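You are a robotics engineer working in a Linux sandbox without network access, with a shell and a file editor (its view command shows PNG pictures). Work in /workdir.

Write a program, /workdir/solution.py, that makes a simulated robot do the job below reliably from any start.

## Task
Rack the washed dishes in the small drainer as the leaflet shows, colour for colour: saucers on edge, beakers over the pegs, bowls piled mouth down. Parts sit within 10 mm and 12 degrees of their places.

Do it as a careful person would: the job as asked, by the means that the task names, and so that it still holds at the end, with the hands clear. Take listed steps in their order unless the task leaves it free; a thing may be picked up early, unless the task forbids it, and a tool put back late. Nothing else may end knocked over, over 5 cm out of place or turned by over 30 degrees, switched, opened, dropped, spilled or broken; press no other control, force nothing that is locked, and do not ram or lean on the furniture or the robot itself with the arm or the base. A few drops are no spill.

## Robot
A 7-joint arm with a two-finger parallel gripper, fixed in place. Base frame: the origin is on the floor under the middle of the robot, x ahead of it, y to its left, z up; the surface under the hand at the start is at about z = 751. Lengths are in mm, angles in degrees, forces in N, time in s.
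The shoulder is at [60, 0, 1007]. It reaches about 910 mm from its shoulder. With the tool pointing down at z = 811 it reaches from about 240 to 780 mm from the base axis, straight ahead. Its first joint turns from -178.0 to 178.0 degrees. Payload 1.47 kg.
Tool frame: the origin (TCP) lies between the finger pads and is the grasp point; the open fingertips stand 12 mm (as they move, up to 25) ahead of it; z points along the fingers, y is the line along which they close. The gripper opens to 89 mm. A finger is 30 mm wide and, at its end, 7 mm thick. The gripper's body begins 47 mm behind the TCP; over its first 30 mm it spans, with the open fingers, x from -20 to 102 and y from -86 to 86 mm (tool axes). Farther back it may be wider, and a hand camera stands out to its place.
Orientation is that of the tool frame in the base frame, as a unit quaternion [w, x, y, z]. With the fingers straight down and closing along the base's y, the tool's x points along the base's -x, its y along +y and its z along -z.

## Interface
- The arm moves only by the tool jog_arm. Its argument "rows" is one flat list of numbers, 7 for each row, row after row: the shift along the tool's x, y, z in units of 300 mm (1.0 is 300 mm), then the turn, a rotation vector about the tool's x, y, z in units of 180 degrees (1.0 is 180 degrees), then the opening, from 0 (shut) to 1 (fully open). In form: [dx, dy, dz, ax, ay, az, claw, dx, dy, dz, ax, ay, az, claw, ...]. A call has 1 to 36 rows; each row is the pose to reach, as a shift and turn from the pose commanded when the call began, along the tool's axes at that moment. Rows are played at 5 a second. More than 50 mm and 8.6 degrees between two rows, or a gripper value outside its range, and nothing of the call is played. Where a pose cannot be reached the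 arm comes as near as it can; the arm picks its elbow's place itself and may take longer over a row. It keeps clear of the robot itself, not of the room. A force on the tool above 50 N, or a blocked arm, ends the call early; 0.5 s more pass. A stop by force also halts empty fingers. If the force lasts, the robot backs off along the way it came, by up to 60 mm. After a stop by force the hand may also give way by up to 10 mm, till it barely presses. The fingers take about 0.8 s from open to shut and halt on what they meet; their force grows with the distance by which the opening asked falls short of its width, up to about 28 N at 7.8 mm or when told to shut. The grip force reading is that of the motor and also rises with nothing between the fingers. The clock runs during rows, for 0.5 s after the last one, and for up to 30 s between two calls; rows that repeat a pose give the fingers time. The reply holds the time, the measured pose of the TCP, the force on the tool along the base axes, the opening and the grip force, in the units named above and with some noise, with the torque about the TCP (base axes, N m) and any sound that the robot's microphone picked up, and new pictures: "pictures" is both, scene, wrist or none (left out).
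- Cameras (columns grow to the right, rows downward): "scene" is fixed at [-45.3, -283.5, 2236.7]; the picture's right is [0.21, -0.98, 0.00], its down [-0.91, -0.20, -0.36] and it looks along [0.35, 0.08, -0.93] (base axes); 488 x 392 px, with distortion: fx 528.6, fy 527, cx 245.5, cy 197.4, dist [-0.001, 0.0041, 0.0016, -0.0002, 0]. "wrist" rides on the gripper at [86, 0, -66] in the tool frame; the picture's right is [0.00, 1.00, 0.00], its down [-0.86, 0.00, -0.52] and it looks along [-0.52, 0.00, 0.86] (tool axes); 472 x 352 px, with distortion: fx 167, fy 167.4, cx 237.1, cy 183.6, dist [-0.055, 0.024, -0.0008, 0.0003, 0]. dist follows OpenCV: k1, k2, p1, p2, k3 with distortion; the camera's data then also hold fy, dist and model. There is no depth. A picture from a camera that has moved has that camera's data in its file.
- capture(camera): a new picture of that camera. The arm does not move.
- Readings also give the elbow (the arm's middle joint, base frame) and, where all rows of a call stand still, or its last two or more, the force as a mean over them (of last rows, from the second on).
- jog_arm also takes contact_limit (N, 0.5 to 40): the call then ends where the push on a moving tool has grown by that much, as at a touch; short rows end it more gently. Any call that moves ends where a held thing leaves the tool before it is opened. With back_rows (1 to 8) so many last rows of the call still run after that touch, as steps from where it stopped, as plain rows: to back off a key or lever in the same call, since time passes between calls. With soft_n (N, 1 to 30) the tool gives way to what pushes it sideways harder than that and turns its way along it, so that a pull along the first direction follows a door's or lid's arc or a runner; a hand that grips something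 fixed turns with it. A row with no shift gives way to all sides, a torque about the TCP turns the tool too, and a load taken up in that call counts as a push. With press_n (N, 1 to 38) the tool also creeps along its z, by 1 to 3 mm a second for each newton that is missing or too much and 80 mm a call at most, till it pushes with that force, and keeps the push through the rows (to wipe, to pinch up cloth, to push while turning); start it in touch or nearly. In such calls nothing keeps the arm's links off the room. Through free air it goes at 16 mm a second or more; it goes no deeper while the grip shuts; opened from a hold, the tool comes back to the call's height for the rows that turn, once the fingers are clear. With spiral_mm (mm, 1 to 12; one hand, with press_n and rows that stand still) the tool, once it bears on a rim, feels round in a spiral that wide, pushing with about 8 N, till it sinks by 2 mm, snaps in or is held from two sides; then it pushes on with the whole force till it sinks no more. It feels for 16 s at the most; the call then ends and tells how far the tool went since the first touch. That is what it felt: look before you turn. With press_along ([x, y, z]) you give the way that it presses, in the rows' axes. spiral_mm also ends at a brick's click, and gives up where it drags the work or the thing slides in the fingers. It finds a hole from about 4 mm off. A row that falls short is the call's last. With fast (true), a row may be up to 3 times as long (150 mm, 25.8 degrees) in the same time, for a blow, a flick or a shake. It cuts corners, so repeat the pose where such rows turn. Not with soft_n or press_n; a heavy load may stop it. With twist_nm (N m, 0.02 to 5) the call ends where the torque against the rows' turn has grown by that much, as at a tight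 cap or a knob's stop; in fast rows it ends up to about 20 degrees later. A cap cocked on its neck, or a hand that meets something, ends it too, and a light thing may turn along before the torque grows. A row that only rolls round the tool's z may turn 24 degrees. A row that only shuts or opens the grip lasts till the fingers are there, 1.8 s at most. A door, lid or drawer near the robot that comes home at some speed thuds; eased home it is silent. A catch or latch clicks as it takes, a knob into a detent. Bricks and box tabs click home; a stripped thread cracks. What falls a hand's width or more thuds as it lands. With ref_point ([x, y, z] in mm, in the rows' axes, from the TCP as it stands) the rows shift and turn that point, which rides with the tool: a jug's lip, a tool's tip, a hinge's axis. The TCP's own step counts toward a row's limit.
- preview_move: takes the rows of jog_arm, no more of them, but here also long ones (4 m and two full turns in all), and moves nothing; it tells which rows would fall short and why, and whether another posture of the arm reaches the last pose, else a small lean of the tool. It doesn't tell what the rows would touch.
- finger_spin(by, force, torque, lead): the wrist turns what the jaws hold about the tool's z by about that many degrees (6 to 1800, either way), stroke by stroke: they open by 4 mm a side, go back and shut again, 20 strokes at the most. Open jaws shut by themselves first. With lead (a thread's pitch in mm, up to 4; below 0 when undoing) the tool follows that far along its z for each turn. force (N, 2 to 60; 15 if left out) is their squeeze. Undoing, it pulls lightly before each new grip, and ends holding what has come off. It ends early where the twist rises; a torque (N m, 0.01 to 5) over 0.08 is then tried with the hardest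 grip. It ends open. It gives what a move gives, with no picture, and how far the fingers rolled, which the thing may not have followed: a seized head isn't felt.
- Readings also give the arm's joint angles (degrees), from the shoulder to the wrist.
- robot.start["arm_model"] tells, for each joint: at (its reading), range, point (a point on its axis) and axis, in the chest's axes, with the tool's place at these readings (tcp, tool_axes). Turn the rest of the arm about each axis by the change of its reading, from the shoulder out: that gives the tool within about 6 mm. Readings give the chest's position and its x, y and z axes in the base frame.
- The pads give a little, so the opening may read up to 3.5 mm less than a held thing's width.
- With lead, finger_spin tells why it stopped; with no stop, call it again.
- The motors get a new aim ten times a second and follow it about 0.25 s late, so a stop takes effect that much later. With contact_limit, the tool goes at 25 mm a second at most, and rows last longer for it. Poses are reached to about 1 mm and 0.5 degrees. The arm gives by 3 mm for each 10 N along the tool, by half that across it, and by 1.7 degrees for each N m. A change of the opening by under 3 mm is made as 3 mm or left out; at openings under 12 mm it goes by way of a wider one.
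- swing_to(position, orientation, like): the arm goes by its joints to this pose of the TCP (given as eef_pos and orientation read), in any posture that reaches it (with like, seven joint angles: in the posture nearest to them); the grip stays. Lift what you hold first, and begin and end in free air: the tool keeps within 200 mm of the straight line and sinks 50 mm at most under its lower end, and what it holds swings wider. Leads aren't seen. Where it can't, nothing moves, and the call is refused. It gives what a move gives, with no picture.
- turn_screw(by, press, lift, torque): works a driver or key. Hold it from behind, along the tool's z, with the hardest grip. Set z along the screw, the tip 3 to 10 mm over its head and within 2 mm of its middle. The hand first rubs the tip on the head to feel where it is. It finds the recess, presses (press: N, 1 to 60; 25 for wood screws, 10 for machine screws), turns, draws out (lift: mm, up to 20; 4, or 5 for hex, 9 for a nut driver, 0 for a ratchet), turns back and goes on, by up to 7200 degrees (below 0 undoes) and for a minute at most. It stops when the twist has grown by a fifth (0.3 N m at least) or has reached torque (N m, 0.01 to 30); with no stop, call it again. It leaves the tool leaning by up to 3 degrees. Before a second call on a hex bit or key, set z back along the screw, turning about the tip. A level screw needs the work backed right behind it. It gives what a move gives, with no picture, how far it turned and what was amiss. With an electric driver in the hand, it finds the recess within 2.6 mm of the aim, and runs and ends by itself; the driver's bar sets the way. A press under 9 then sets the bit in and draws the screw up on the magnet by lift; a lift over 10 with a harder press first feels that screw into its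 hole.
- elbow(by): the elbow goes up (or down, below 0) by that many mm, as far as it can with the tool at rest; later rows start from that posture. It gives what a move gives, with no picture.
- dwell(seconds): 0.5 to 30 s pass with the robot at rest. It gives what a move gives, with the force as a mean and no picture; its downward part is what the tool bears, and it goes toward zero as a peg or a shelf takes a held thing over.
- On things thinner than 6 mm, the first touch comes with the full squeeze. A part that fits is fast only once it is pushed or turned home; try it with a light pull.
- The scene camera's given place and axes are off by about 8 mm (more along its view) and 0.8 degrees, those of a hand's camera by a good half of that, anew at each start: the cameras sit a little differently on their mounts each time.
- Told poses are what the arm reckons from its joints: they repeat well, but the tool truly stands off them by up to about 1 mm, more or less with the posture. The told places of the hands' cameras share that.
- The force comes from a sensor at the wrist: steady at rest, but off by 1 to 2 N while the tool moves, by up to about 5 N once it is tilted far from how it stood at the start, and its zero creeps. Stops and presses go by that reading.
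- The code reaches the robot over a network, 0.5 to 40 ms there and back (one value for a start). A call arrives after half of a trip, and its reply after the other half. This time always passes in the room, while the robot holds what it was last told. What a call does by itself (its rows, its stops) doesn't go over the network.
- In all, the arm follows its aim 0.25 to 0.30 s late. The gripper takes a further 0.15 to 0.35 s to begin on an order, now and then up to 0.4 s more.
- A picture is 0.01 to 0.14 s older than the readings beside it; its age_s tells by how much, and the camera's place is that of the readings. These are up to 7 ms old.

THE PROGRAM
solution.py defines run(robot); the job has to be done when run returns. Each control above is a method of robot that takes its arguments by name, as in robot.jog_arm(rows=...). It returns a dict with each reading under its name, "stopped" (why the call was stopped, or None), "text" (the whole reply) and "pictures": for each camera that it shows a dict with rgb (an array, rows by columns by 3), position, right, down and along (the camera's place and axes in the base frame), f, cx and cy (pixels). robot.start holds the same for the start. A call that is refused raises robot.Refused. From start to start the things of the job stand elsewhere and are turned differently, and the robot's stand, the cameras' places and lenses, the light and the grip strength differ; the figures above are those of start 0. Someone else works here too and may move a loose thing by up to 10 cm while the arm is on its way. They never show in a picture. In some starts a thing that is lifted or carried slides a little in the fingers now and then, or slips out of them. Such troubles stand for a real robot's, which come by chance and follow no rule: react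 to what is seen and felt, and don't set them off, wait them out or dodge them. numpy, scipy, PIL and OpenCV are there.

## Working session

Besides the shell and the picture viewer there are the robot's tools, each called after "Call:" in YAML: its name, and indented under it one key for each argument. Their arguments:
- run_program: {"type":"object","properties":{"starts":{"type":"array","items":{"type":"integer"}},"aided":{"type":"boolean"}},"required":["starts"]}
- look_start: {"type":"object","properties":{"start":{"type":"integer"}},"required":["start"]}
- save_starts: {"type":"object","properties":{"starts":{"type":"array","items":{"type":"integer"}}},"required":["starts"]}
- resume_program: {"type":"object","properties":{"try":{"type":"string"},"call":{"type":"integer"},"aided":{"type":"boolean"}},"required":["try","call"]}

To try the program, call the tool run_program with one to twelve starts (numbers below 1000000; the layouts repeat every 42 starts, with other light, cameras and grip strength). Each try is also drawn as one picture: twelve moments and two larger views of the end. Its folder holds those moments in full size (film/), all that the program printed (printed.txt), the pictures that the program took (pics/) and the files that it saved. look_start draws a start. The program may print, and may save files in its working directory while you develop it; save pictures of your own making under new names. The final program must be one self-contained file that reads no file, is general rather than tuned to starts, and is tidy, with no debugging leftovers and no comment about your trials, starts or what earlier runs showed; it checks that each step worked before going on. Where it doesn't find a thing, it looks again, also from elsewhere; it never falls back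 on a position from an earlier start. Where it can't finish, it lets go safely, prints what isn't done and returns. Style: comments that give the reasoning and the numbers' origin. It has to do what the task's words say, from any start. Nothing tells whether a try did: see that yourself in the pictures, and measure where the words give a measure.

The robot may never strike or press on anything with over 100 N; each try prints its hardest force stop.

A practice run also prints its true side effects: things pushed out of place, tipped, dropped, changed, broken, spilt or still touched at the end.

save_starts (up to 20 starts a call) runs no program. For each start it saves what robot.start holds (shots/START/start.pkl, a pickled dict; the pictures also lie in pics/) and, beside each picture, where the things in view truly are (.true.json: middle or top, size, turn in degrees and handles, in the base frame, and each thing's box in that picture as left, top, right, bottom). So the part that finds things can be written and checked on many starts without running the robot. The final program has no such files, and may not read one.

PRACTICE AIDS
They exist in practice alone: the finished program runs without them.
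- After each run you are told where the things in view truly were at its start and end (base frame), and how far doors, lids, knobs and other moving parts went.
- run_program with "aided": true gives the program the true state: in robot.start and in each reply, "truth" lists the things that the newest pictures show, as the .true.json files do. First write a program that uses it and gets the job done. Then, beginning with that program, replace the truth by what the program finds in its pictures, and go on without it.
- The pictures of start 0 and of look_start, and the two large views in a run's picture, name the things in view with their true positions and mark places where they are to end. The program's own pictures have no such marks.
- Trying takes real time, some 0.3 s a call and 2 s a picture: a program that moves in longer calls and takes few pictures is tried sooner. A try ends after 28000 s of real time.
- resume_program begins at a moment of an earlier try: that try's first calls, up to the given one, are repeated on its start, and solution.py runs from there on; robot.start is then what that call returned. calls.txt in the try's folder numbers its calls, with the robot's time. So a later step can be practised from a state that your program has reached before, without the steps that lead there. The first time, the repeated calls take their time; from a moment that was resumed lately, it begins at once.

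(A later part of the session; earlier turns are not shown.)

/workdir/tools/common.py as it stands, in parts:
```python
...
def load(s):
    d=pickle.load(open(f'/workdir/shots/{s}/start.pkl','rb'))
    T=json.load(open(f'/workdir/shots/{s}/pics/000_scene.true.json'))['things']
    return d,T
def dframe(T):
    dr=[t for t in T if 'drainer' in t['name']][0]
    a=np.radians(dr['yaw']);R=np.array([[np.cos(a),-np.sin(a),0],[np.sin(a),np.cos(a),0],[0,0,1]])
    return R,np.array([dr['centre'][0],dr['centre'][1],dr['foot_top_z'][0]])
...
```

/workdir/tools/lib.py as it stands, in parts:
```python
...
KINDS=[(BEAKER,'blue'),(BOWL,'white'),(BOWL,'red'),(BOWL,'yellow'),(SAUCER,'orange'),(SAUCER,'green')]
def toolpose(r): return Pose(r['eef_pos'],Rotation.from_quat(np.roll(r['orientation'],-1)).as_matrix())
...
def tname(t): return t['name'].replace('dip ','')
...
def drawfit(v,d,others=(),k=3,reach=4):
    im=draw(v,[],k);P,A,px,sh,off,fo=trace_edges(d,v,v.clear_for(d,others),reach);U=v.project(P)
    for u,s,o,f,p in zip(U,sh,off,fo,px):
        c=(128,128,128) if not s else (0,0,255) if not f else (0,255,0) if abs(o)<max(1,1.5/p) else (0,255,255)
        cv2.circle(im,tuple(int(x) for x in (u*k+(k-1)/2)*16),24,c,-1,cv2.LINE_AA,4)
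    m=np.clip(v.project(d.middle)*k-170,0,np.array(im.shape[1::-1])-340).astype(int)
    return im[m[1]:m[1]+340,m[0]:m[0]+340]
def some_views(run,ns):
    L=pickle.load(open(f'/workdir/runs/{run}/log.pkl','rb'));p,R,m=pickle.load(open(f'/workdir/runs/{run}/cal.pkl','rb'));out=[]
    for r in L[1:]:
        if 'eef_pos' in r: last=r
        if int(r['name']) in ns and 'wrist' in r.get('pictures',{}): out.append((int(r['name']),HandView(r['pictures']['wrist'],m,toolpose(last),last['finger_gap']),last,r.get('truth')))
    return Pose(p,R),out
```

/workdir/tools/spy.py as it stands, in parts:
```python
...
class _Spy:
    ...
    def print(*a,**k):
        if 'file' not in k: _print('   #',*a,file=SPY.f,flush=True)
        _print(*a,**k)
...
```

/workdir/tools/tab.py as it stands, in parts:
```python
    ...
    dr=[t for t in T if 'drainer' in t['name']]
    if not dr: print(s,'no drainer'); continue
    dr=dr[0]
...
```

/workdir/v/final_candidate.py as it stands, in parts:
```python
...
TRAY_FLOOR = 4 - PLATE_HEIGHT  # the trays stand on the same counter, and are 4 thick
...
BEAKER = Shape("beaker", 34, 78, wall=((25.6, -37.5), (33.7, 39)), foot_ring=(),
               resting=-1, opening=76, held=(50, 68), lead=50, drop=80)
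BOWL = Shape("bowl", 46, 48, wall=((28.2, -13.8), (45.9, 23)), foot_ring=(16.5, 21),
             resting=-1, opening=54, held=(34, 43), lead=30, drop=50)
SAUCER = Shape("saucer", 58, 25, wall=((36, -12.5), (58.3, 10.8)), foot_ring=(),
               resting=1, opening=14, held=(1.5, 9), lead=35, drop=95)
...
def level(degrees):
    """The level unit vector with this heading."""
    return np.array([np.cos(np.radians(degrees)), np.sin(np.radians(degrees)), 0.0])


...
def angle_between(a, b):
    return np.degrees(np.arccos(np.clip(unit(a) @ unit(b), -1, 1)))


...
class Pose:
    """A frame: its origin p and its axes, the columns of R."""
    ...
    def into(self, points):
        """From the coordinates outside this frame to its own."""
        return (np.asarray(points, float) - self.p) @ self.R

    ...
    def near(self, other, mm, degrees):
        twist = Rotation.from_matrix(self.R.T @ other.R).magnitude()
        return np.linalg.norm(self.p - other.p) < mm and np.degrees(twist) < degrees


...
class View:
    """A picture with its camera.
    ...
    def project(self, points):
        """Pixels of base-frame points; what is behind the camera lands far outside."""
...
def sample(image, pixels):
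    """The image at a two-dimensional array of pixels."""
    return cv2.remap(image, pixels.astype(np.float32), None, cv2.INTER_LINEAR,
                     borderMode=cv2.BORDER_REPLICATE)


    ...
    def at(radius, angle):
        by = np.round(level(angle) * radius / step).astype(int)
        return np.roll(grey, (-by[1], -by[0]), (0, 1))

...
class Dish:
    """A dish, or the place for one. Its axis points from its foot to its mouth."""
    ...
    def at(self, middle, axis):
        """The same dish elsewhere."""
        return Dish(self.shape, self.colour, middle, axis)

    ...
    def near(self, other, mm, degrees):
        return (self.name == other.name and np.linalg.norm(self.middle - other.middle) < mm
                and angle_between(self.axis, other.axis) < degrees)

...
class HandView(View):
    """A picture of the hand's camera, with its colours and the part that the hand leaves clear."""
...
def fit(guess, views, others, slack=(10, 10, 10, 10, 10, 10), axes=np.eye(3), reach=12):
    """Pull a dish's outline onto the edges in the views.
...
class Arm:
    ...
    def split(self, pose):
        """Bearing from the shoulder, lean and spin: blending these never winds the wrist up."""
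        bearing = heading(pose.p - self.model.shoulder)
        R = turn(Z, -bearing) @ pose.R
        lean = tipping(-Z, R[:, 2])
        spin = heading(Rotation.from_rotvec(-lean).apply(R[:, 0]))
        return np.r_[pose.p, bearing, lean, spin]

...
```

```bash
cd /workdir && for s in 31 36 39 35; do echo == $s; grep -n -B1 "hover" runs/028_start$s/trace.txt | grep -v '^--' | paste - - | awk '{$1=$1};1' | cut -c1-120 | head -30; done
```

```text
== 31
45-33 capture wrist 46: . hover [ 0. -0.5 0. ] 1.0 1.0
73-56 capture wrist 74: . hover [ 0.5 -0.8 0. ] 1.0 1.0
102-80 capture wrist 103: . hover [ 0.2 -0.5 0. ] 1.0 0.97
130-103 capture wrist 131: . hover [ 0.3 -0.4 0. ] 1.0 1.0
159-127 capture wrist 160: . hover [ 0. 0. -0.] 1.0 0.9
185-150 capture wrist 186: . hover [-0.2 0.5 -0. ] 1.0 0.89
417-351 capture wrist 418: . hover [ 0.6 -0.1 0. ] 0.88 0.86
520-436 capture wrist 521: . hover [0.4 1.5 0. ] 0.86 0.94
660-568 capture wrist 661: . hover [ 1.2 -0.6 0. ] 0.86 0.54
690-593 capture wrist 691: . hover [ 1.8 -0.4 0. ] 0.86 0.54
745-640 capture wrist 746: . hover [ 1.5 -0.3 0. ] 0.86 0.54
790-675 capture wrist 791: . hover [1.2 0.1 0. ] 0.86 0.54
849-728 capture wrist 850: . hover [ 1.2 -0.5 0. ] 0.86 0.54
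921-792 capture wrist 922: . hover [ 0.9 -0.1 -0. ] 0.88 0.57
994-855 capture wrist 995: . hover [ 1.2 -0.6 0. ] 0.86 0.84
== 36
47-35 capture wrist 48: . hover [-0.2 -0.2 0. ] 1.0 1.0
75-58 capture wrist 76: . hover [-0.5 -0.3 -0. ] 1.0 1.0
104-82 capture wrist 105: . hover [ 0. -0.5 -0. ] 1.0 1.0
132-105 capture wrist 133: . hover [-0. -0.2 -0. ] 1.0 1.0
160-128 capture wrist 161: . hover [-0.1 -0.7 -0. ] 1.0 0.89
186-151 capture wrist 187: . hover [-0.3 -0.2 -0. ] 1.0 0.82
212-174 capture wrist 213: . hover [-0.4 -0.3 -0. ] 1.0 0.89
238-197 capture wrist 239: . hover [-1.8 2.1 -0. ] 0.88 0.49
260-217 capture wrist 261: . hover [-1.5 2.3 -0. ] 0.86 0.48
282-237 capture wrist 283: . hover [ 1.3 -0.3 0. ] 0.86 0.82
308-260 capture wrist 309: . hover [ 0.7 -0.2 0. ] 0.88 0.86
334-283 capture wrist 335: . hover [-2.1 2.1 -0. ] 0.86 0.5
356-303 capture wrist 357: . hover [-2. 2.2 -0. ] 0.86 0.5
378-323 capture wrist 379: . hover [-1.7 2.3 -0. ] 0.9 0.48
400-343 capture wrist 401: . hover [-2. 2.3 -0. ] 0.88 0.45
422-363 capture wrist 423: . hover [-2. 2.3 -0. ] 0.88 0.49
444-383 capture wrist 445: . hover [-1.8 2.3 -0. ] 0.86 0.46
466-403 capture wrist 467: . hover [ 0. -0.5 0. ] 0.88 0.86
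== 39
58-45 capture wrist 59: . hover [ 0.7 -0.5 0. ] 1.0 0.78
87-69 capture wrist 88: . hover [ 0.3 -0.6 0. ] 1.0 0.28
111-89 capture wrist 112: . hover [ 0.3 -0.5 -0. ] 1.0 0.26
135-109 capture wrist 136: . hover [0. 0. 0.] 1.0 0.0
174-140 capture wrist 175: . hover [ 0.2 -0.4 0. ] 1.0 0.43
201-160 capture wrist 202: . hover [ 0.1 -0.8 0. ] 1.0 0.3
228-180 capture wrist 229: . hover [ 0.3 -0.7 -0. ] 1.0 0.28
253-200 capture wrist 254: . hover [ 0.2 -0.6 0. ] 1.0 0.29
277-220 capture wrist 278: . hover [ 0.3 -0.4 -0. ] 1.0 0.3
302-240 capture wrist 303: . hover [-0. -0.5 0. ] 1.0 0.4
327-260 capture wrist 328: . hover [ 0.2 -0.3 0. ] 1.0 0.35
353-280 capture wrist 354: . hover [ 0.6 -0.8 -0. ] 1.0 0.67
382-304 capture wrist 383: . hover [-0.1 -0.7 0. ] 1.0 0.17
409-324 capture wrist 410: . hover [ 0.2 -0.4 0. ] 1.0 0.17
447-354 capture wrist 448: . hover [ 0.1 -0.5 0. ] 1.0 0.15
473-374 capture wrist 474: . hover [ 0.4 -1.2 0. ] 1.0 0.17
511-404 capture wrist 512: . hover [-0.4 -0.3 0. ] 1.0 0.33
536-424 capture wrist 537: . hover [-0.3 -0.5 0. ] 1.0 0.31
563-444 capture wrist 564: . hover [ 0. -0.3 0. ] 1.0 0.17
590-464 capture wrist 591: . hover [ 0.3 -0.3 0. ] 1.0 0.15
616-484 capture wrist 617: . hover [ 1. -0.5 -0. ] 1.0 0.9
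644-507 capture wrist 645: . hover [-0.1 -0.8 0. ] 1.0 0.14
678-537 capture wrist 679: . hover [-1.7 -0.2 0. ] 1.0 0.15
701-557 capture wrist 702: . hover [-0.1 -0.4 -0. ] 1.0 0.03
724-577 capture wrist 725: . hover [-0.1 -0.5 -0. ] 1.0 0.03
747-597 capture wrist 748: . hover [ 0.3 -0.7 -0. ] 1.0 0.89
775-620 capture wrist 776: . hover [ 0.1 -0.7 0. ] 1.0 0.15
811-650 capture wrist 812: . hover [ 0.2 -0.7 0. ] 1.0 0.16
845-680 capture wrist 846: . hover [ 0.2 -0.6 0. ] 1.0 0.17
882-710 capture wrist 883: . hover [ 0.2 -0.8 0. ] 1.0 0.17
== 35
47-35 capture wrist 48: . hover [-0.1 -0.5 0. ] 1.0 1.0
75-58 capture wrist 76: . hover [ 0.1 -0.4 0. ] 1.0 1.0
104-82 capture wrist 105: . hover [-0.2 -1. 0. ] 1.0 1.0
132-105 capture wrist 133: . hover [ 0.3 -0.5 0. ] 1.0 0.99
160-128 capture wrist 161: . hover [-0.2 -0.5 0. ] 1.0 0.88
186-151 capture wrist 187: . hover [1.1 1.3 0. ] 1.0 0.07
212-171 capture wrist 213: . hover [-0.3 -0.3 0. ] 1.0 0.88
238-194 capture wrist 239: . hover [-0.3 -0.6 0. ] 1.0 0.91
265-218 capture wrist 266: . hover [ 0.8 -0.6 0. ] 0.86 0.84
291-241 capture wrist 292: . hover [ 1.5 -0.9 0. ] 0.86 0.88
317-264 capture wrist 318: . hover [ 0.8 -0.3 -0. ] 0.88 0.92
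343-287 capture wrist 344: . hover [ 1. -1.4 0. ] 0.88 0.9
```

```bash
cd /workdir && grep -n -B12 -A12 "held thing left" runs/028_start31/trace.txt | cut -c1-200 | head -50
```

```text
177-142 capture wrist
178-143 preview_move every row is in reach
179-144 jog_a 13 t 211.9 [467.1, 68.8, 1002.1] F [-0.2, 0.4, -0.3] gap 53.7 0.0 J [23, -20, -4, 135, -24, 57, 28] 
180-145 capture wrist
181-146 jog_a 10 t 214.5 [469.1, -56.2, 1001.8] F [-0.2, 0.3, -0.1] gap 53.7 0.1 J [26, -26, -37, 136, 1, 52, -10] 
182-147 capture wrist
183-148 preview_move every row is in reach
184-149 jog_a 11 t 217.5 [533.2, 7.1, 840.8] F [-0.4, 0.3, -0.2] gap 53.7 0.0 J [33, 12, -33, 126, 10, 43, -6] 
185-150 capture wrist
186-   . hover [-0.2  0.5 -0. ] 1.0 0.89
187-151 jog_a 3 t 219.5 [532.2, 7.2, 811.6] F [-0.5, -0.2, -0.3] gap 53.7 0.1 J [31, 16, -31, 127, 13, 39, -8] 
188-152 jog_a 3 t 221.3 [532.1, 7.7, 811.5] F [-0.1, 0.3, -0.1] gap 39.7 27.4 J [31, 16, -31, 127, 13, 39, -8] 
189:153 jog_a 14 t 223.3 [494.1, 94.2, 901.8] F [-0.1, 0.1, -0.2] gap 24.0 1.0 J [39, 0, -27, 128, 0, 51, -2] stopped in row 8: the held thing left the tool; the commanded pose is now the measured one
190-154 jog_a 3 t 224.4 [494.2, 94.3, 901.9] F [-0.1, 0.2, -0.1] gap 0.0 20.1 J [39, 0, -27, 128, 0, 51, -2]  heard: thud, thud
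191:   # Setback: stopped in row 8: the held thing left the tool; the commanded pose is now the measured one
192-155 preview_move every row is in reach
193-156 jog_a 9 t 226.8 [444.0, 19.5, 1001.3] F [0.0, 0.4, -0.1] gap 0.0 20.5 J [30, -31, -32, 140, 1, 54, -10] 
194-157 capture wrist
195-158 jog_a 10 t 229.4 [417.8, 141.9, 1002.0] F [-0.2, 0.1, -0.3] gap 0.0 20.5 J [27, -25, 2, 139, -20, 57, 26] 
196-159 capture wrist
197-160 jog_a 1 t 230.2 [417.2, 141.5, 1018.2] F [-0.2, 0.3, -0.3] gap 0.0 20.2 J [28, -26, 3, 137, -20, 60, 25] 
198-161 swing 0 t 231.6 [452.6, 289.9, 1018.5] F [-0.3, 0.3, -0.3] gap 0.0 20.7 J [34, 2, 2, 106, 0, 72, 0] 
199-162 preview_move every row is in reach
200-163 jog_a 9 t 234.0 [363.4, 299.4, 1002.1] F [-0.1, 0.1, -0.1] gap 0.0 20.4 J [38, -18, 12, 133, -16, 53, 21] 
201-164 capture wrist
202-165 jog_a 10 t 236.6 [437.1, 199.0, 1001.8] F [-0.1, 0.3, -0.1] gap 0.0 20.4 J [40, -18, -19, 133, 14, 53, -20] 
203-166 capture wrist
```

```bash
cd /workdir/tools && cat > t14.py <<'EOF'
from lib import *
import sys
def truth_dish(t,D):
    n=tname(t);c,s=n.split();sh={'beaker':BEAKER,'bowl':BOWL,'saucer':SAUCER}[s]
    return Dish(sh,c,t['centre'],sh.resting*Z)
rows=[]
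for run,ns,name in (('028_start31',[568],'orange saucer'),('028_start36',[197],'orange saucer'),('028_start39',[69,304],'blue beaker')):
    D,V=some_views(run,ns)
    for n,v,last,T in V:
        ts=[t for t in T if tname(t)==name];t=min(ts,key=lambda t:np.linalg.norm(np.array(t['centre'])-last['eef_pos']))
        d=truth_dish(t,D);print(run,n,t['centre'],t['tilt'],D.into(t['centre']).round(1),last['eef_pos'])
        s,sh,sha=fit(d,[v],[],slack=(5,5,.3,.3,.3,.3),reach=6);print((s.middle-d.middle).round(1),sh,sha)
        a=cv2.resize(v.rgb.astype(np.uint8)[:,:,::-1],None,fx=1,fy=1)[:340]
        rows.append(np.hstack([a,drawfit(v,s,k=2)]))
cv2.imwrite('/workdir/v/hov.png',np.vstack([np.hstack(rows[:2]),np.hstack(rows[2:4])]))
EOF
python t14.py
```

```text
028_start31 568 [205.0, 610.0, 761.0] 0 [-404.1  -35.7   -7.5] [122.2, 631.5, 803.2]
[-0.6 -1.   0. ] 0.8620689655172413 0.54
028_start36 197 [610.0, 249.0, 753.0] 0 [-217.2  239.2  -12.1] [528.7, 269.2, 799.2]
[ 1.9 -1.5  0. ] 0.8793103448275862 0.803921568627451
028_start39 69 [755.0, 9.0, 800.0] 180 [351.6 142.6  19.2] [754.2, 10.1, 876.8]
[-0.3  0.2  0. ] 1.0 0.27786525489725533
028_start39 304 [755.0, 9.0, 800.0] 180 [351.6 142.6  19.2] [754.7, 9.8, 876.8]
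[-0.2 -0.1 -0. ] 1.0 0.16770584687206883
```

View /workdir/v/hov.png

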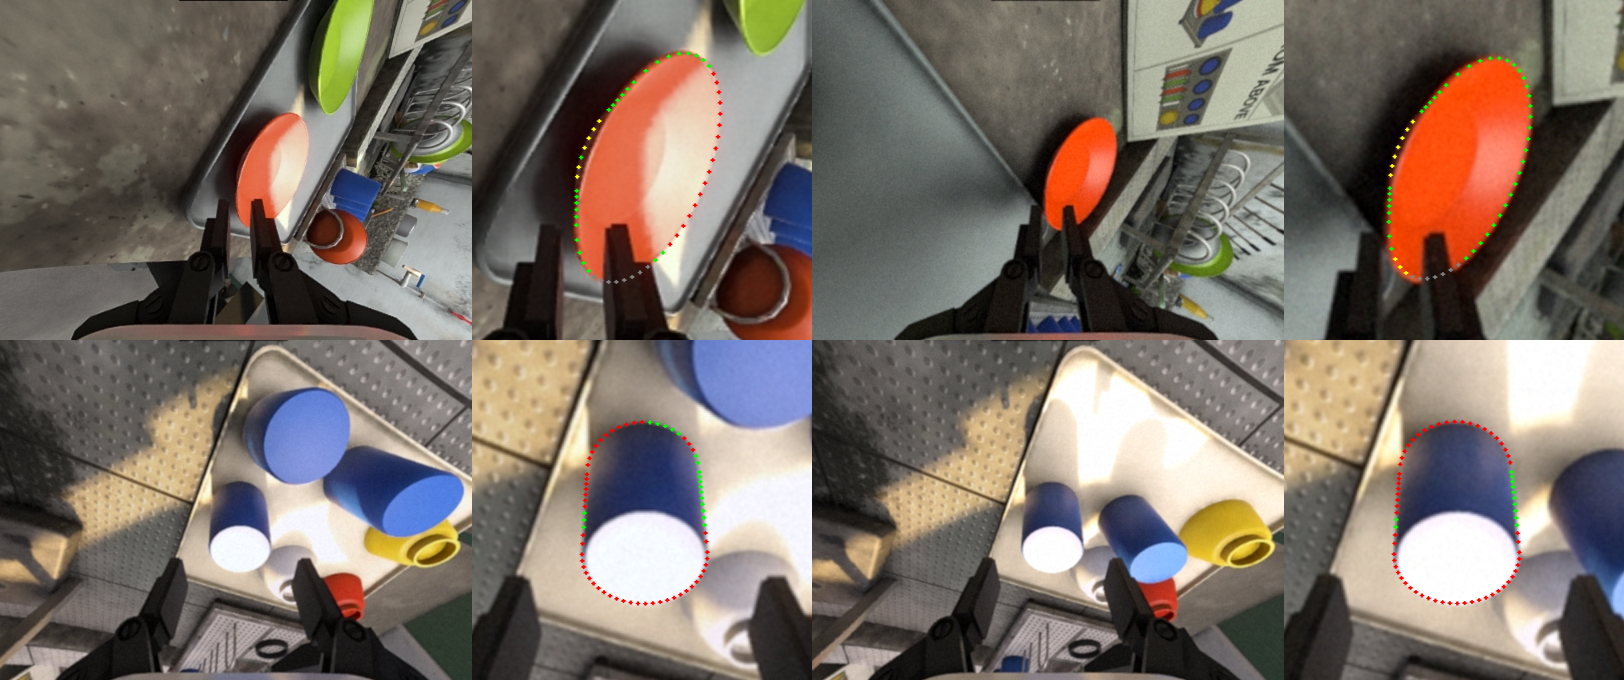

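```bash
cd /workdir
cd tools && cat > mkset.py <<'EOF'
from lib import *
import sys,re,gc
os.makedirs('/workdir/v/hov',exist_ok=True)
for run in sorted(sum([glob.glob(f'/workdir/runs/{a}*') for a in sys.argv[1:]],[])):
    out=f'/workdir/v/hov/{os.path.basename(run)}.pkl'
    if os.path.exists(out) or not os.path.exists(run+'/cal.pkl'): continue
    lines=open(run+'/trace.txt').read().split('\n');caps=[];items=[]
    for l in lines:
        if 'capture wrist' in l: caps.append(int(l.split()[0]))
        if '. hover' in l: items.append(caps[-3:])
    L=pickle.load(open(run+'/log.pkl','rb'));cal=pickle.load(open(run+'/cal.pkl','rb'));P={}
    need=set(sum(items[:16],[]))
    for r in L[1:]:
        if 'eef_pos' in r: last=r
        if int(r['name']) in need: P[int(r['name'])]=(r['pictures']['wrist'],{k:last[k] for k in ('eef_pos','orientation','finger_gap')},r.get('truth'))
    if P and all(p[2] for p in P.values()): pickle.dump((cal,[(it[-1],[P[n] for n in it]) for it in items[:16]]),open(out,'wb'))
    del L;gc.collect()
EOF
python mkset.py 016 017 018 019 021 023 026 028; ls ../v/hov | wc -l; du -sh ../v/hov; python - <<'EOF'
import pickle
c,I=pickle.load(open('/workdir/v/hov/028_start36.pkl','rb'))
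for t in I[7][1][2][2]: print(t)
EOF
```

```text
17
286M	../v/hovTraceback (most recent call last):
  File "<stdin>", line 2, in <module>
FileNotFoundError: [Errno 2] No such file or directory: '/workdir/v/hov/028_start36.pkl'
```

```bash
cd /workdir/tools && ls ../v/hov; ls ../runs | cut -c1-3 | uniq -c | tr '\n' ' '; python - <<'EOF'
import pickle
L=pickle.load(open('/workdir/runs/028_start36/log.pkl','rb'))
for r in L[190:200]: print(r['name'],r['call'],None if r.get('truth') is None else len(r['truth']))
print([ (r['name']) for r in L if r['call']=='capture' and not r.get('truth')])
for t in L[197]['truth']: print(t)
EOF
```

```text
019_start16.pkl
019_start19.pkl
019_start20.pkl
019_start22.pkl
019_start24.pkl
023_start48.pkl
023_start49.pkl
023_start51.pkl
026_start102.pkl
026_start103.pkl
026_start105.pkl
026_start109.pkl
026_start89.pkl
026_start93.pkl
026_start96.pkl
028_start35.pkl
028_start39.pkl
      8 010      12 019       6 020       3 022      10 023       6 024       4 025      12 026      12 027       4 028 190 preview_move 13
191 jog_arm 14
192 capture 14
193 jog_arm 15
194 capture 15
195 preview_move 15
196 jog_arm 16
197 capture 16
198 preview_move 16
199 jog_arm 16
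['48', '50', '53', '55', '58', '62']
{'name': 'small steel drainer', 'centre': [423.0, -14.0, 785.0], 'size': [350.0, 212.0, 89.0], 'yaw': -78.0, 'tilt': 0, 'foot_top_z': [741.0, 830.0]}
{'name': 'orange saucer', 'centre': [300.0, 369.0, 757.0], 'size': [116.0, 116.0, 25.0], 'yaw': -78.0, 'tilt': 0, 'foot_top_z': [745.0, 770.0]}
{'name': 'green saucer', 'centre': [330.0, 232.0, 757.0], 'size': [116.0, 116.0, 25.0], 'yaw': -38.0, 'tilt': 0, 'foot_top_z': [745.0, 770.0]}
{'name': 'orange saucer', 'centre': [610.0, 249.0, 753.0], 'size': [116.0, 116.0, 25.0], 'yaw': -178.0, 'tilt': 0, 'foot_top_z': [741.0, 766.0]}
{'name': 'green saucer', 'centre': [445.0, 400.0, 757.0], 'size': [116.0, 116.0, 25.0], 'yaw': 42.0, 'tilt': 0, 'foot_top_z': [745.0, 770.0]}
{'name': 'blue beaker', 'centre': [450.0, 124.0, 804.0], 'size': [68.0, 68.0, 78.0], 'yaw': 11.0, 'tilt': 180, 'foot_top_z': [765.0, 843.0]}
{'name': 'blue beaker', 'centre': [469.0, 40.0, 804.0], 'size': [68.0, 68.0, 78.0], 'yaw': -9.0, 'tilt': 180, 'foot_top_z': [765.0, 843.0]}
{'name': 'blue beaker', 'centre': [506.0, -128.0, 804.0], 'size': [68.0, 68.0, 78.0], 'yaw': 1.0, 'tilt': 180, 'foot_top_z': [765.0, 843.0]}
{'name': 'blue beaker', 'centre': [486.0, -44.0, 804.0], 'size': [68.0, 68.0, 78.0], 'yaw': 11.0, 'tilt': 180, 'foot_top_z': [765.0, 843.0]}
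{'name': 'white dip bowl', 'centre': [389.0, -115.0, 788.0], 'size': [92.0, 90.0, 46.0], 'yaw': -66.0, 'tilt': 180, 'foot_top_z': [765.0, 811.0]}
{'name': 'red dip bowl', 'centre': [390.0, -115.0, 801.0], 'size': [92.0, 90.0, 46.0], 'yaw': -49.0, 'tilt': 180, 'foot_top_z': [778.0, 824.0]}
{'name': 'yellow dip bowl', 'centre': [390.0, -116.0, 814.0], 'size': [92.0, 90.0, 46.0], 'yaw': -46.0, 'tilt': 180, 'foot_top_z': [791.0, 837.0]}
{'name': 'grey tray', 'centre': [387.0, 316.0, 747.0], 'size': [280.0, 300.0, 13.0], 'yaw': -78.0, 'tilt': 0, 'foot_top_z': [741.0, 754.0]}
{'name': 'drainer leaflet', 'centre': [785.0, 425.0, 866.0], 'size': [370.0, 183.0, 248.0], 'yaw': -78.0, 'tilt': 1, 'foot_top_z': [741.0, 992.0]}
{'name': 'pink plate', 'centre': [534.0, 604.0, 758.0], 'size': [214.0, 209.0, 35.0], 'yaw': -78.0, 'tilt': 0, 'foot_top_z': [741.0, 775.0]}
{'name': 'sponge', 'centre': [356.0, 626.0, 757.0], 'corners': [[401.0, 598.0, 744.0], [364.0, 679.0, 744.0], [310.0, 655.0, 744.0], [347.0, 573.0, 770.0]], 'top_z': 772.0}
```

```bash
cd /workdir/tools && sed -i 's/if P and all(p\[2\] for p in P.values())/if P and any(p[2] for p in P.values())/' mkset.py && python mkset.py 019 020 023 024 025 026 028; ls ../v/hov | wc -l; cat > t15.py <<'EOF'
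from lib import *
import sys
SH={'beaker':BEAKER,'bowl':BOWL,'saucer':SAUCER}
def tdishes(T):
    out=[]
    for t in T or []:
        n=tname(t).split()
        if len(n)==2 and n[1] in SH and (SH[n[1]],n[0]) in KINDS and abs(t['tilt']-(0 if n[1]=='saucer' else 180))<3: out.append(Dish(SH[n[1]],n[0],np.array(t['centre'])+(0,0,0),SH[n[1]].resting*Z))
    return out
def cases(pat='*'):
    for f in sorted(glob.glob(f'/workdir/v/hov/{pat}.pkl')):
        cal,I=pickle.load(open(f,'rb'));D=Pose(*cal[:2])
        for n,P in I:
            ds=tdishes(P[2][2]);tool=toolpose(P[2][1])
            if not ds: continue
            aim=tool.out([0,0,75]);d=min(ds,key=lambda d:np.linalg.norm(d.middle-aim))
            if np.linalg.norm(d.middle-aim)>60: continue
            V=[HandView(p,cal[2],toolpose(l),l['finger_gap']) for p,l,_ in P]
            still=all(any(d.near(e,1.5,5) for e in tdishes(p[2])) for p in P[:2] if p[2])
            if still: yield os.path.basename(f)[:-4],n,D,d,[e for e in ds if e is not d],V
if __name__=='__main__':
    R=[]
    for run,n,D,d,oth,V in cases(sys.argv[1] if len(sys.argv)>1 else '*'):
        s,shown,share=fit(d,V[:2],oth,slack=(5,)*6,reach=5)
        dz=D.into(s.middle)[2]-TRAY_FLOOR-d.shape.height/2;tz=D.into(d.middle)[2]-TRAY_FLOOR-d.shape.height/2
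        flat=s.at([*s.middle[:2],D.p[2]+TRAY_FLOOR+d.shape.height/2-(4 if tz<-3 else 0)],d.axis)
        h,_,hs=fit(flat,V[2:],oth,slack=(5,5,.3,.3,.3,.3),reach=6)
        neg=[]
        for k,mm in enumerate((7,10,15,25,50,90)):
            g=flat.at(flat.middle+mm*level(67*k+n*37),flat.axis);q,_,qs=fit(g,V[2:],oth,slack=(5,5,.3,.3,.3,.3),reach=6);neg.append(qs*q.near(g,4,5))
        R.append((run,n,d.name,share,dz-tz,dz,angle_between(s.axis,d.axis),hs,np.linalg.norm((h.middle-d.middle)[:2]),max(neg)))
    pickle.dump(R,open('/tmp/R.pkl','wb'))
    for name in sorted({r[2] for r in R}):
        A=np.array([r[3:] for r in R if r[2]==name]);print(name,len(A))
        for k,l in enumerate(('stereo share','dz err','dz','tilt','hover share','xy err','neg')): print('   ',l,np.percentile(A[:,k],[0,2,10,50,90,98,100]).round(2))
    for r in R:
        if r[3]<.68 or r[7]<.62 or r[9]>.5: print(r[:3],np.round(r[3:],2))
EOF
time python t15.py
```

```text
54
blue beaker 206
    stereo share [0.76 0.82 0.94 0.98 1.   1.   1.  ]
    dz err [-2.24 -2.07 -1.49 -0.77  0.07  0.71  1.15]
    dz [-1.88 -1.52 -1.22 -0.64 -0.03  0.31  0.65]
    tilt [0.02 0.04 0.09 0.19 0.38 0.62 0.83]
    hover share [0.15 0.26 0.81 1.   1.   1.   1.  ]
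    xy err [0.02 0.08 0.27 0.64 1.17 1.91 3.95]
    neg [0.01 0.03 0.04 0.14 0.24 0.28 0.36]
green saucer 111
    stereo share [0.75 0.95 0.98 1.   1.   1.   1.  ]
    dz err [-1.56 -1.41 -0.92 -0.04  0.94  1.76  2.11]
    dz [-1.25 -1.09 -0.81 -0.07  0.94  1.29  1.58]
    tilt [0.04 0.11 0.26 0.63 1.11 1.46 1.63]
    hover share [0.72 0.78 0.82 0.86 0.92 0.96 0.98]
    xy err [0.08 0.13 0.37 0.84 1.58 2.84 3.8 ]
    neg [0.06 0.07 0.12 0.27 0.48 0.55 0.58]
orange saucer 120
    stereo share [0.65 0.66 0.97 1.   1.   1.   1.  ]
    dz err [-1.55 -1.29 -0.74  0.11  0.96  1.11  1.69]
    dz [-3.66 -3.62 -0.74  0.    0.51  0.8   0.91]
    tilt [0.07 0.13 0.26 0.6  0.88 1.08 1.65]
    hover share [0.54 0.54 0.82 0.86 0.92 0.96 0.98]
    xy err [0.06 0.18 0.42 0.96 1.72 2.52 3.03]
    neg [0.08 0.09 0.13 0.22 0.42 0.52 0.54]
red bowl 57
    stereo share [0.43 0.86 0.92 0.97 0.99 1.   1.  ]
    dz err [-1.02 -0.46  0.02  0.56  1.66  1.97  2.13]
    dz [-1.18 -0.92 -0.72 -0.38  0.31  0.59 32.75]
    tilt [0.01 0.03 0.08 0.18 0.34 0.37 0.48]
    hover share [0.   0.77 0.81 0.89 0.95 0.96 0.97]
    xy err [0.15 0.15 0.26 0.67 1.18 1.5  1.54]
    neg [0.12 0.13 0.16 0.24 0.31 0.37 0.47]
white bowl 56
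    stereo share [0.68 0.72 0.83 0.91 0.95 0.96 0.98]
    dz err [0.04 0.1  0.67 1.78 2.59 3.12 3.2 ]
    dz [-0.53 -0.45 -0.04  0.81  1.33  1.68  1.88]
    tilt [0.07 0.09 0.12 0.28 0.55 0.7  0.75]
    hover share [0.77 0.78 0.81 0.86 0.9  0.93 0.93]
    xy err [0.06 0.1  0.28 0.62 1.3  1.58 3.59]
    neg [0.16 0.23 0.3  0.42 0.51 0.57 0.6 ]
yellow bowl 57
    stereo share [0.89 0.91 0.94 0.98 0.99 0.99 0.99]
    dz err [-0.39  0.02  0.5   1.18  2.01  2.77  3.02]
    dz [-0.63 -0.54 -0.19  0.28  0.67  1.02  1.2 ]
    tilt [0.01 0.04 0.06 0.13 0.26 0.33 0.52]
    hover share [0.79 0.81 0.84 0.89 0.93 0.95 0.96]
    xy err [0.13 0.21 0.28 0.67 1.23 1.64 3.33]
    neg [0.14 0.16 0.21 0.26 0.32 0.34 0.35]
('019_start18', 210, 'orange saucer') [0.99 0.27 0.48 0.67 0.92 1.81 0.51]
('019_start21', 200, 'orange saucer') [0.99 0.34 0.33 0.32 0.9  1.38 0.52]
('019_start22', 139, 'white bowl') [0.91 0.65 0.47 0.34 0.9  0.41 0.52]
('019_start25', 46, 'blue beaker') [ 0.81 -0.03 -1.35  0.29  0.61  1.35  0.1 ]
('019_start27', 221, 'green saucer') [ 0.99 -0.26 -0.06  0.48  0.9   0.94  0.54]
('023_start42', 267, 'green saucer') [ 1.   -0.46 -0.07  0.8   0.84  0.86  0.51]
('023_start44', 239, 'green saucer') [1.   0.47 0.12 0.36 0.92 0.23 0.55]
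('023_start46', 127, 'white bowl') [0.81 0.62 0.12 0.43 0.84 0.38 0.57]
('023_start46', 220, 'green saucer') [1.   0.96 0.97 0.5  0.82 1.53 0.57]
('023_start49', 128, 'white bowl') [0.86 2.11 1.05 0.18 0.84 0.44 0.51]
('023_start49', 221, 'green saucer') [1.   0.48 0.93 0.13 0.9  1.17 0.55]
('023_start51', 245, 'orange saucer') [0.96 0.98 0.46 0.97 0.88 1.03 0.54]
('024_start52', 197, 'white bowl') [0.91 1.79 1.14 0.54 0.86 0.43 0.51]
('024_start52', 221, 'white bowl') [0.89 1.61 0.96 0.48 0.84 0.56 0.51]
('024_start54', 248, 'red bowl') [ 0.43  0.33 32.75  0.17  0.    0.38  0.13]
('024_start54', 291, 'orange saucer') [ 1.   -0.18 -0.27  0.52  0.94  0.64  0.53]
('026_start102', 128, 'white bowl') [ 0.96  0.06 -0.1   0.3   0.88  0.95  0.6 ]
('026_start105', 129, 'white bowl') [0.91 2.04 1.24 0.16 0.86 0.27 0.51]
('026_start105', 244, 'orange saucer') [ 1.   -0.54  0.16  0.47  0.82  0.63  0.51]
('026_start90', 127, 'white bowl') [0.88 2.59 1.26 0.2  0.91 0.1  0.52]
('028_start31', 568, 'orange saucer') [0.67 0.21 0.23 0.15 0.54 1.13 0.27]
('028_start31', 593, 'orange saucer') [0.66 0.11 0.13 0.51 0.54 0.9  0.08]
('028_start31', 640, 'orange saucer') [0.66 0.32 0.34 0.13 0.54 0.96 0.31]
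('028_start31', 675, 'orange saucer') [0.67 0.35 0.37 0.53 0.54 0.7  0.24]
('028_start31', 728, 'orange saucer') [0.65 0.46 0.48 0.38 0.54 0.94 0.38]
('028_start31', 792, 'orange saucer') [0.67 0.47 0.5  0.68 0.57 1.14 0.16]
('028_start36', 260, 'green saucer') [1.   0.89 0.34 0.2  0.86 1.4  0.58]
('028_start39', 69, 'blue beaker') [ 0.93 -1.54 -1.34  0.39  0.28  0.58  0.14]
('028_start39', 89, 'blue beaker') [ 0.91 -1.25 -1.04  0.46  0.26  0.36  0.11]
('028_start39', 140, 'blue beaker') [ 0.77 -1.29 -1.09  0.5   0.43  0.57  0.17]
('028_start39', 160, 'blue beaker') [ 0.76 -1.22 -1.01  0.34  0.3   0.39  0.26]
('028_start39', 180, 'blue beaker') [ 0.86 -1.05 -0.84  0.33  0.28  0.48  0.18]
('028_start39', 200, 'blue beaker') [ 0.9  -1.4  -1.19  0.38  0.26  0.64  0.15]
('028_start39', 220, 'blue beaker') [ 0.9  -1.29 -1.08  0.33  0.28  0.43  0.2 ]
('028_start39', 240, 'blue beaker') [ 0.76 -1.08 -0.87  0.83  0.42  0.53  0.1 ]
('028_start39', 260, 'blue beaker') [ 0.79 -1.56 -1.36  0.77  0.36  0.6   0.17]
('028_start39', 304, 'blue beaker') [ 0.9  -1.31 -1.1   0.27  0.17  0.51  0.14]
('028_start39', 324, 'blue beaker') [ 0.9  -1.44 -1.23  0.15  0.17  0.82  0.14]
('028_start39', 354, 'blue beaker') [ 0.9  -1.09 -0.88  0.18  0.15  0.52  0.14]
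('028_start39', 374, 'blue beaker') [ 0.89 -1.47 -1.26  0.11  0.17  0.52  0.14]
real	1m12.112s
user	1m11.536s
sys	0m1.066s
```

```bash
cd /workdir/tools && cat > t16.py <<'EOF'
from t15 import *
rows=[]
for pat,ns in (('028_start31',[568]),('028_start39',[140]),('019_start25',[46])):
    for run,n,D,d,oth,V in cases(pat):
        if n in ns:
            s=fit(d,V[:2],oth,slack=(5,)*6,reach=5)[0]
            rows.append(np.hstack([V[0].rgb.astype(np.uint8)[:340,:,::-1]]+[drawfit(v,s,oth,k=3 if k<2 else 2) for k,v in enumerate(V)]))
cv2.imwrite('/workdir/v/hov.png',np.vstack(rows))
EOF
python t16.py
```

```text
(no output)
```

View /workdir/v/hov.png

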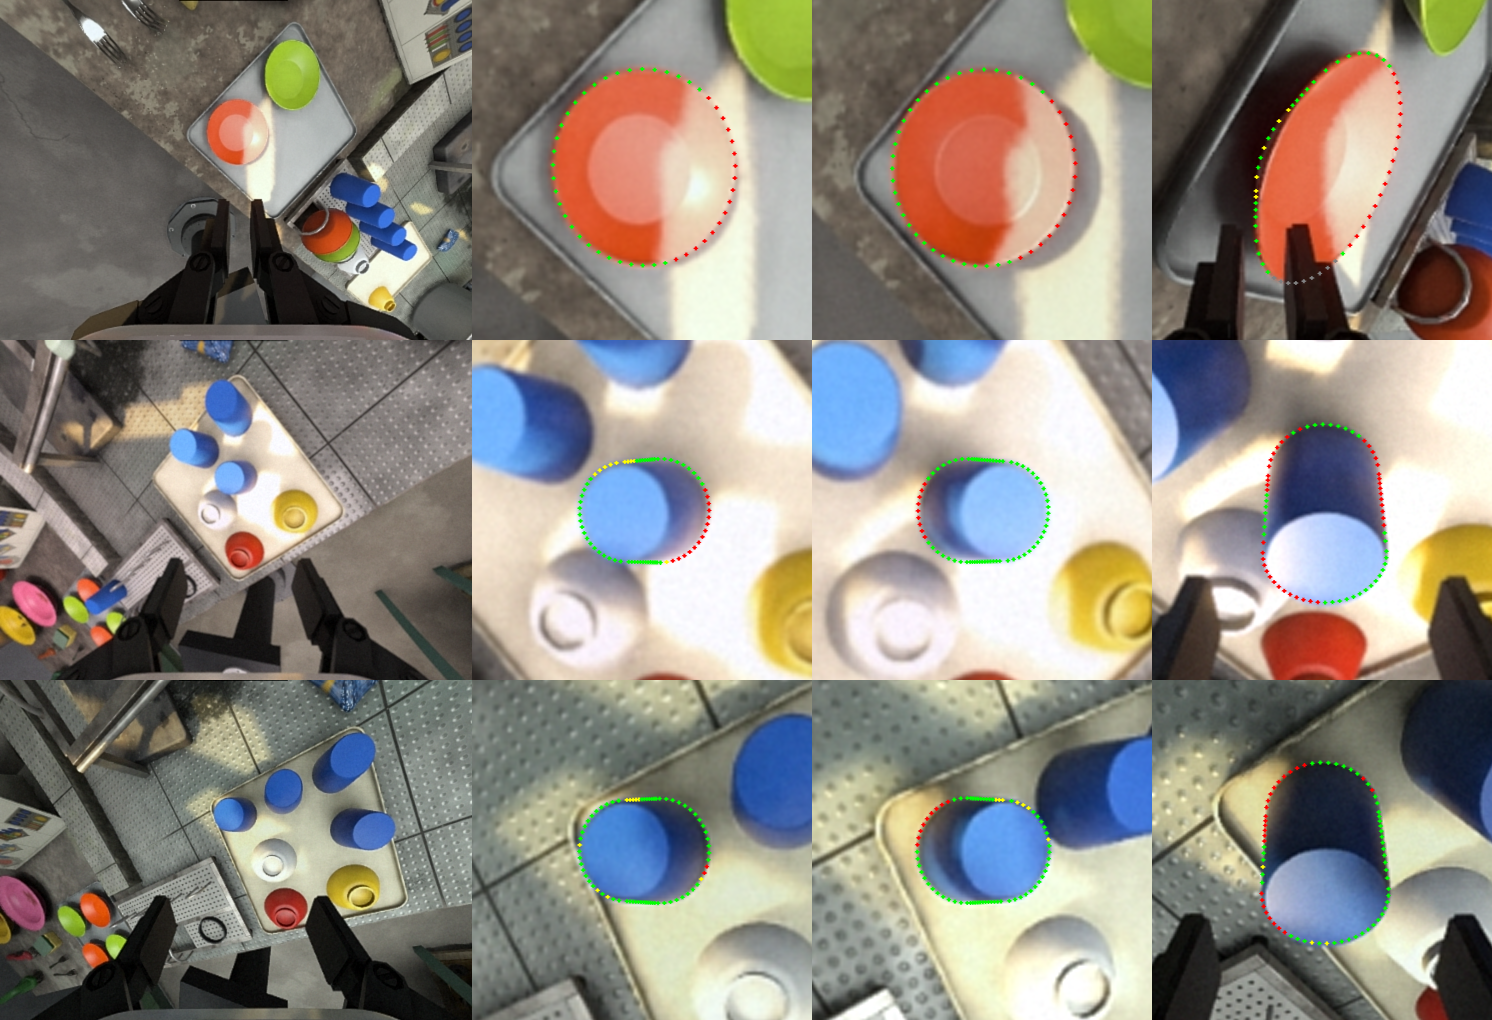

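Call:
save_starts:
  starts: [1000,1001,1002,1003,1004,1005,1006,1007,1008,1009,1010,1011,1012,1013,1014,1015,1016,1017,1018,1019]

```text
shots/1000: start.pkl, pics/000_scene.true.json, pics/000_wrist.true.json
shots/1001: start.pkl, pics/000_scene.true.json, pics/000_wrist.true.json
shots/1002: start.pkl, pics/000_scene.true.json, pics/000_wrist.true.json
shots/1003: start.pkl, pics/000_scene.true.json, pics/000_wrist.true.json
shots/1004: start.pkl, pics/000_scene.true.json, pics/000_wrist.true.json
shots/1005: start.pkl, pics/000_scene.true.json, pics/000_wrist.true.json
shots/1006: start.pkl, pics/000_scene.true.json, pics/000_wrist.true.json
shots/1007: start.pkl, pics/000_scene.true.json, pics/000_wrist.true.json
shots/1008: start.pkl, pics/000_scene.true.json, pics/000_wrist.true.json
shots/1009: start.pkl, pics/000_scene.true.json, pics/000_wrist.true.json
shots/1010: start.pkl, pics/000_scene.true.json, pics/000_wrist.true.json
shots/1011: start.pkl, pics/000_scene.true.json, pics/000_wrist.true.json
shots/1012: start.pkl, pics/000_scene.true.json, pics/000_wrist.true.json
shots/1013: start.pkl, pics/000_scene.true.json, pics/000_wrist.true.json
shots/1014: start.pkl, pics/000_scene.true.json, pics/000_wrist.true.json
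shots/1015: start.pkl, pics/000_scene.true.json, pics/000_wrist.true.json
shots/1016: start.pkl, pics/000_scene.true.json, pics/000_wrist.true.json
shots/1017: start.pkl, pics/000_scene.true.json, pics/000_wrist.true.json
shots/1018: start.pkl, pics/000_scene.true.json, pics/000_wrist.true.json
shots/1019: start.pkl, pics/000_scene.true.json, pics/000_wrist.true.json
```

Call:
save_starts:
  starts: [1020,1021,1022,1023,1024,1025,1026,1027,1028,1029,1030,1031,1032,1033,1034,1035,1036,1037,1038,1039]

```text
shots/1020: start.pkl, pics/000_scene.true.json, pics/000_wrist.true.json
shots/1021: start.pkl, pics/000_scene.true.json, pics/000_wrist.true.json
shots/1022: start.pkl, pics/000_scene.true.json, pics/000_wrist.true.json
shots/1023: start.pkl, pics/000_scene.true.json, pics/000_wrist.true.json
shots/1024: start.pkl, pics/000_scene.true.json, pics/000_wrist.true.json
shots/1025: start.pkl, pics/000_scene.true.json, pics/000_wrist.true.json
shots/1026: start.pkl, pics/000_scene.true.json, pics/000_wrist.true.json
shots/1027: start.pkl, pics/000_scene.true.json, pics/000_wrist.true.json
shots/1028: start.pkl, pics/000_scene.true.json, pics/000_wrist.true.json
shots/1029: start.pkl, pics/000_scene.true.json, pics/000_wrist.true.json
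shots/1030: start.pkl, pics/000_scene.true.json, pics/000_wrist.true.json
shots/1031: start.pkl, pics/000_scene.true.json, pics/000_wrist.true.json
shots/1032: start.pkl, pics/000_scene.true.json, pics/000_wrist.true.json
shots/1033: start.pkl, pics/000_scene.true.json, pics/000_wrist.true.json
shots/1034: start.pkl, pics/000_scene.true.json, pics/000_wrist.true.json
shots/1035: start.pkl, pics/000_scene.true.json, pics/000_wrist.true.json
shots/1036: start.pkl, pics/000_scene.true.json, pics/000_wrist.true.json
shots/1037: start.pkl, pics/000_scene.true.json, pics/000_wrist.true.json
shots/1038: start.pkl, pics/000_scene.true.json, pics/000_wrist.true.json
shots/1039: start.pkl, pics/000_scene.true.json, pics/000_wrist.true.json
```

Call:
save_starts:
  starts: [1040,1041,30,31,32,33,34,35,36,37,38,39,40,41,73,115,157,81,123,165]

```text
shots/1040: start.pkl, pics/000_scene.true.json, pics/000_wrist.true.json
shots/1041: start.pkl, pics/000_scene.true.json, pics/000_wrist.true.json
shots/30: start.pkl, pics/000_scene.true.json, pics/000_wrist.true.json
shots/31: start.pkl, pics/000_scene.true.json, pics/000_wrist.true.json
shots/32: start.pkl, pics/000_scene.true.json, pics/000_wrist.true.json
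shots/33: start.pkl, pics/000_scene.true.json, pics/000_wrist.true.json
shots/34: start.pkl, pics/000_scene.true.json, pics/000_wrist.true.json
shots/35: start.pkl, pics/000_scene.true.json, pics/000_wrist.true.json
shots/36: start.pkl, pics/000_scene.true.json, pics/000_wrist.true.json
shots/37: start.pkl, pics/000_scene.true.json, pics/000_wrist.true.json
shots/38: start.pkl, pics/000_scene.true.json, pics/000_wrist.true.json
shots/39: start.pkl, pics/000_scene.true.json, pics/000_wrist.true.json
shots/40: start.pkl, pics/000_scene.true.json, pics/000_wrist.true.json
shots/41: start.pkl, pics/000_scene.true.json, pics/000_wrist.true.json
shots/73: start.pkl, pics/000_scene.true.json, pics/000_wrist.true.json
shots/115: start.pkl, pics/000_scene.true.json, pics/000_wrist.true.json
shots/157: start.pkl, pics/000_scene.true.json, pics/000_wrist.true.json
shots/81: start.pkl, pics/000_scene.true.json, pics/000_wrist.true.json
shots/123: start.pkl, pics/000_scene.true.json, pics/000_wrist.true.json
shots/165: start.pkl, pics/000_scene.true.json, pics/000_wrist.true.json
```

```bash
cd /workdir/tools && cat > t17.py <<'EOF'
from lib import *
import sys
# top-down crops of the work area from the scene camera
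def crop(s,step=3.4):
    d,T=load(s);R,o=dframe(T);v=View(d['pictures']['scene'])
    xs=np.arange(-530,530,step);ys=np.arange(330,-150,-step)
    P=o+(xs[None,:,None]*X+ys[:,None,None]*Y+20*Z)@R.T
    im=np.ascontiguousarray(sample(v.rgb,v.project(P)).astype(np.uint8)[:,:,::-1])
    cv2.putText(im,f'{s} ({s%42})',(2,12),0,.45,(255,255,0),1,cv2.LINE_AA);return im
if __name__=='__main__':
    S=eval(sys.argv[1]);ims=[]
    for s in S:
        try: ims.append(crop(s))
        except IndexError: print('no drainer',s)
    while len(ims)%6: ims.append(ims[0]*0)
    cv2.imwrite('/workdir/v/top.png',np.vstack([np.hstack(ims[i:i+6]) for i in range(0,len(ims),6)]))
EOF
python t17.py "list(range(1000,1042))+[31,73,115,157,39,81,123,165,36,37,38]"
```

```text
(no output)
```

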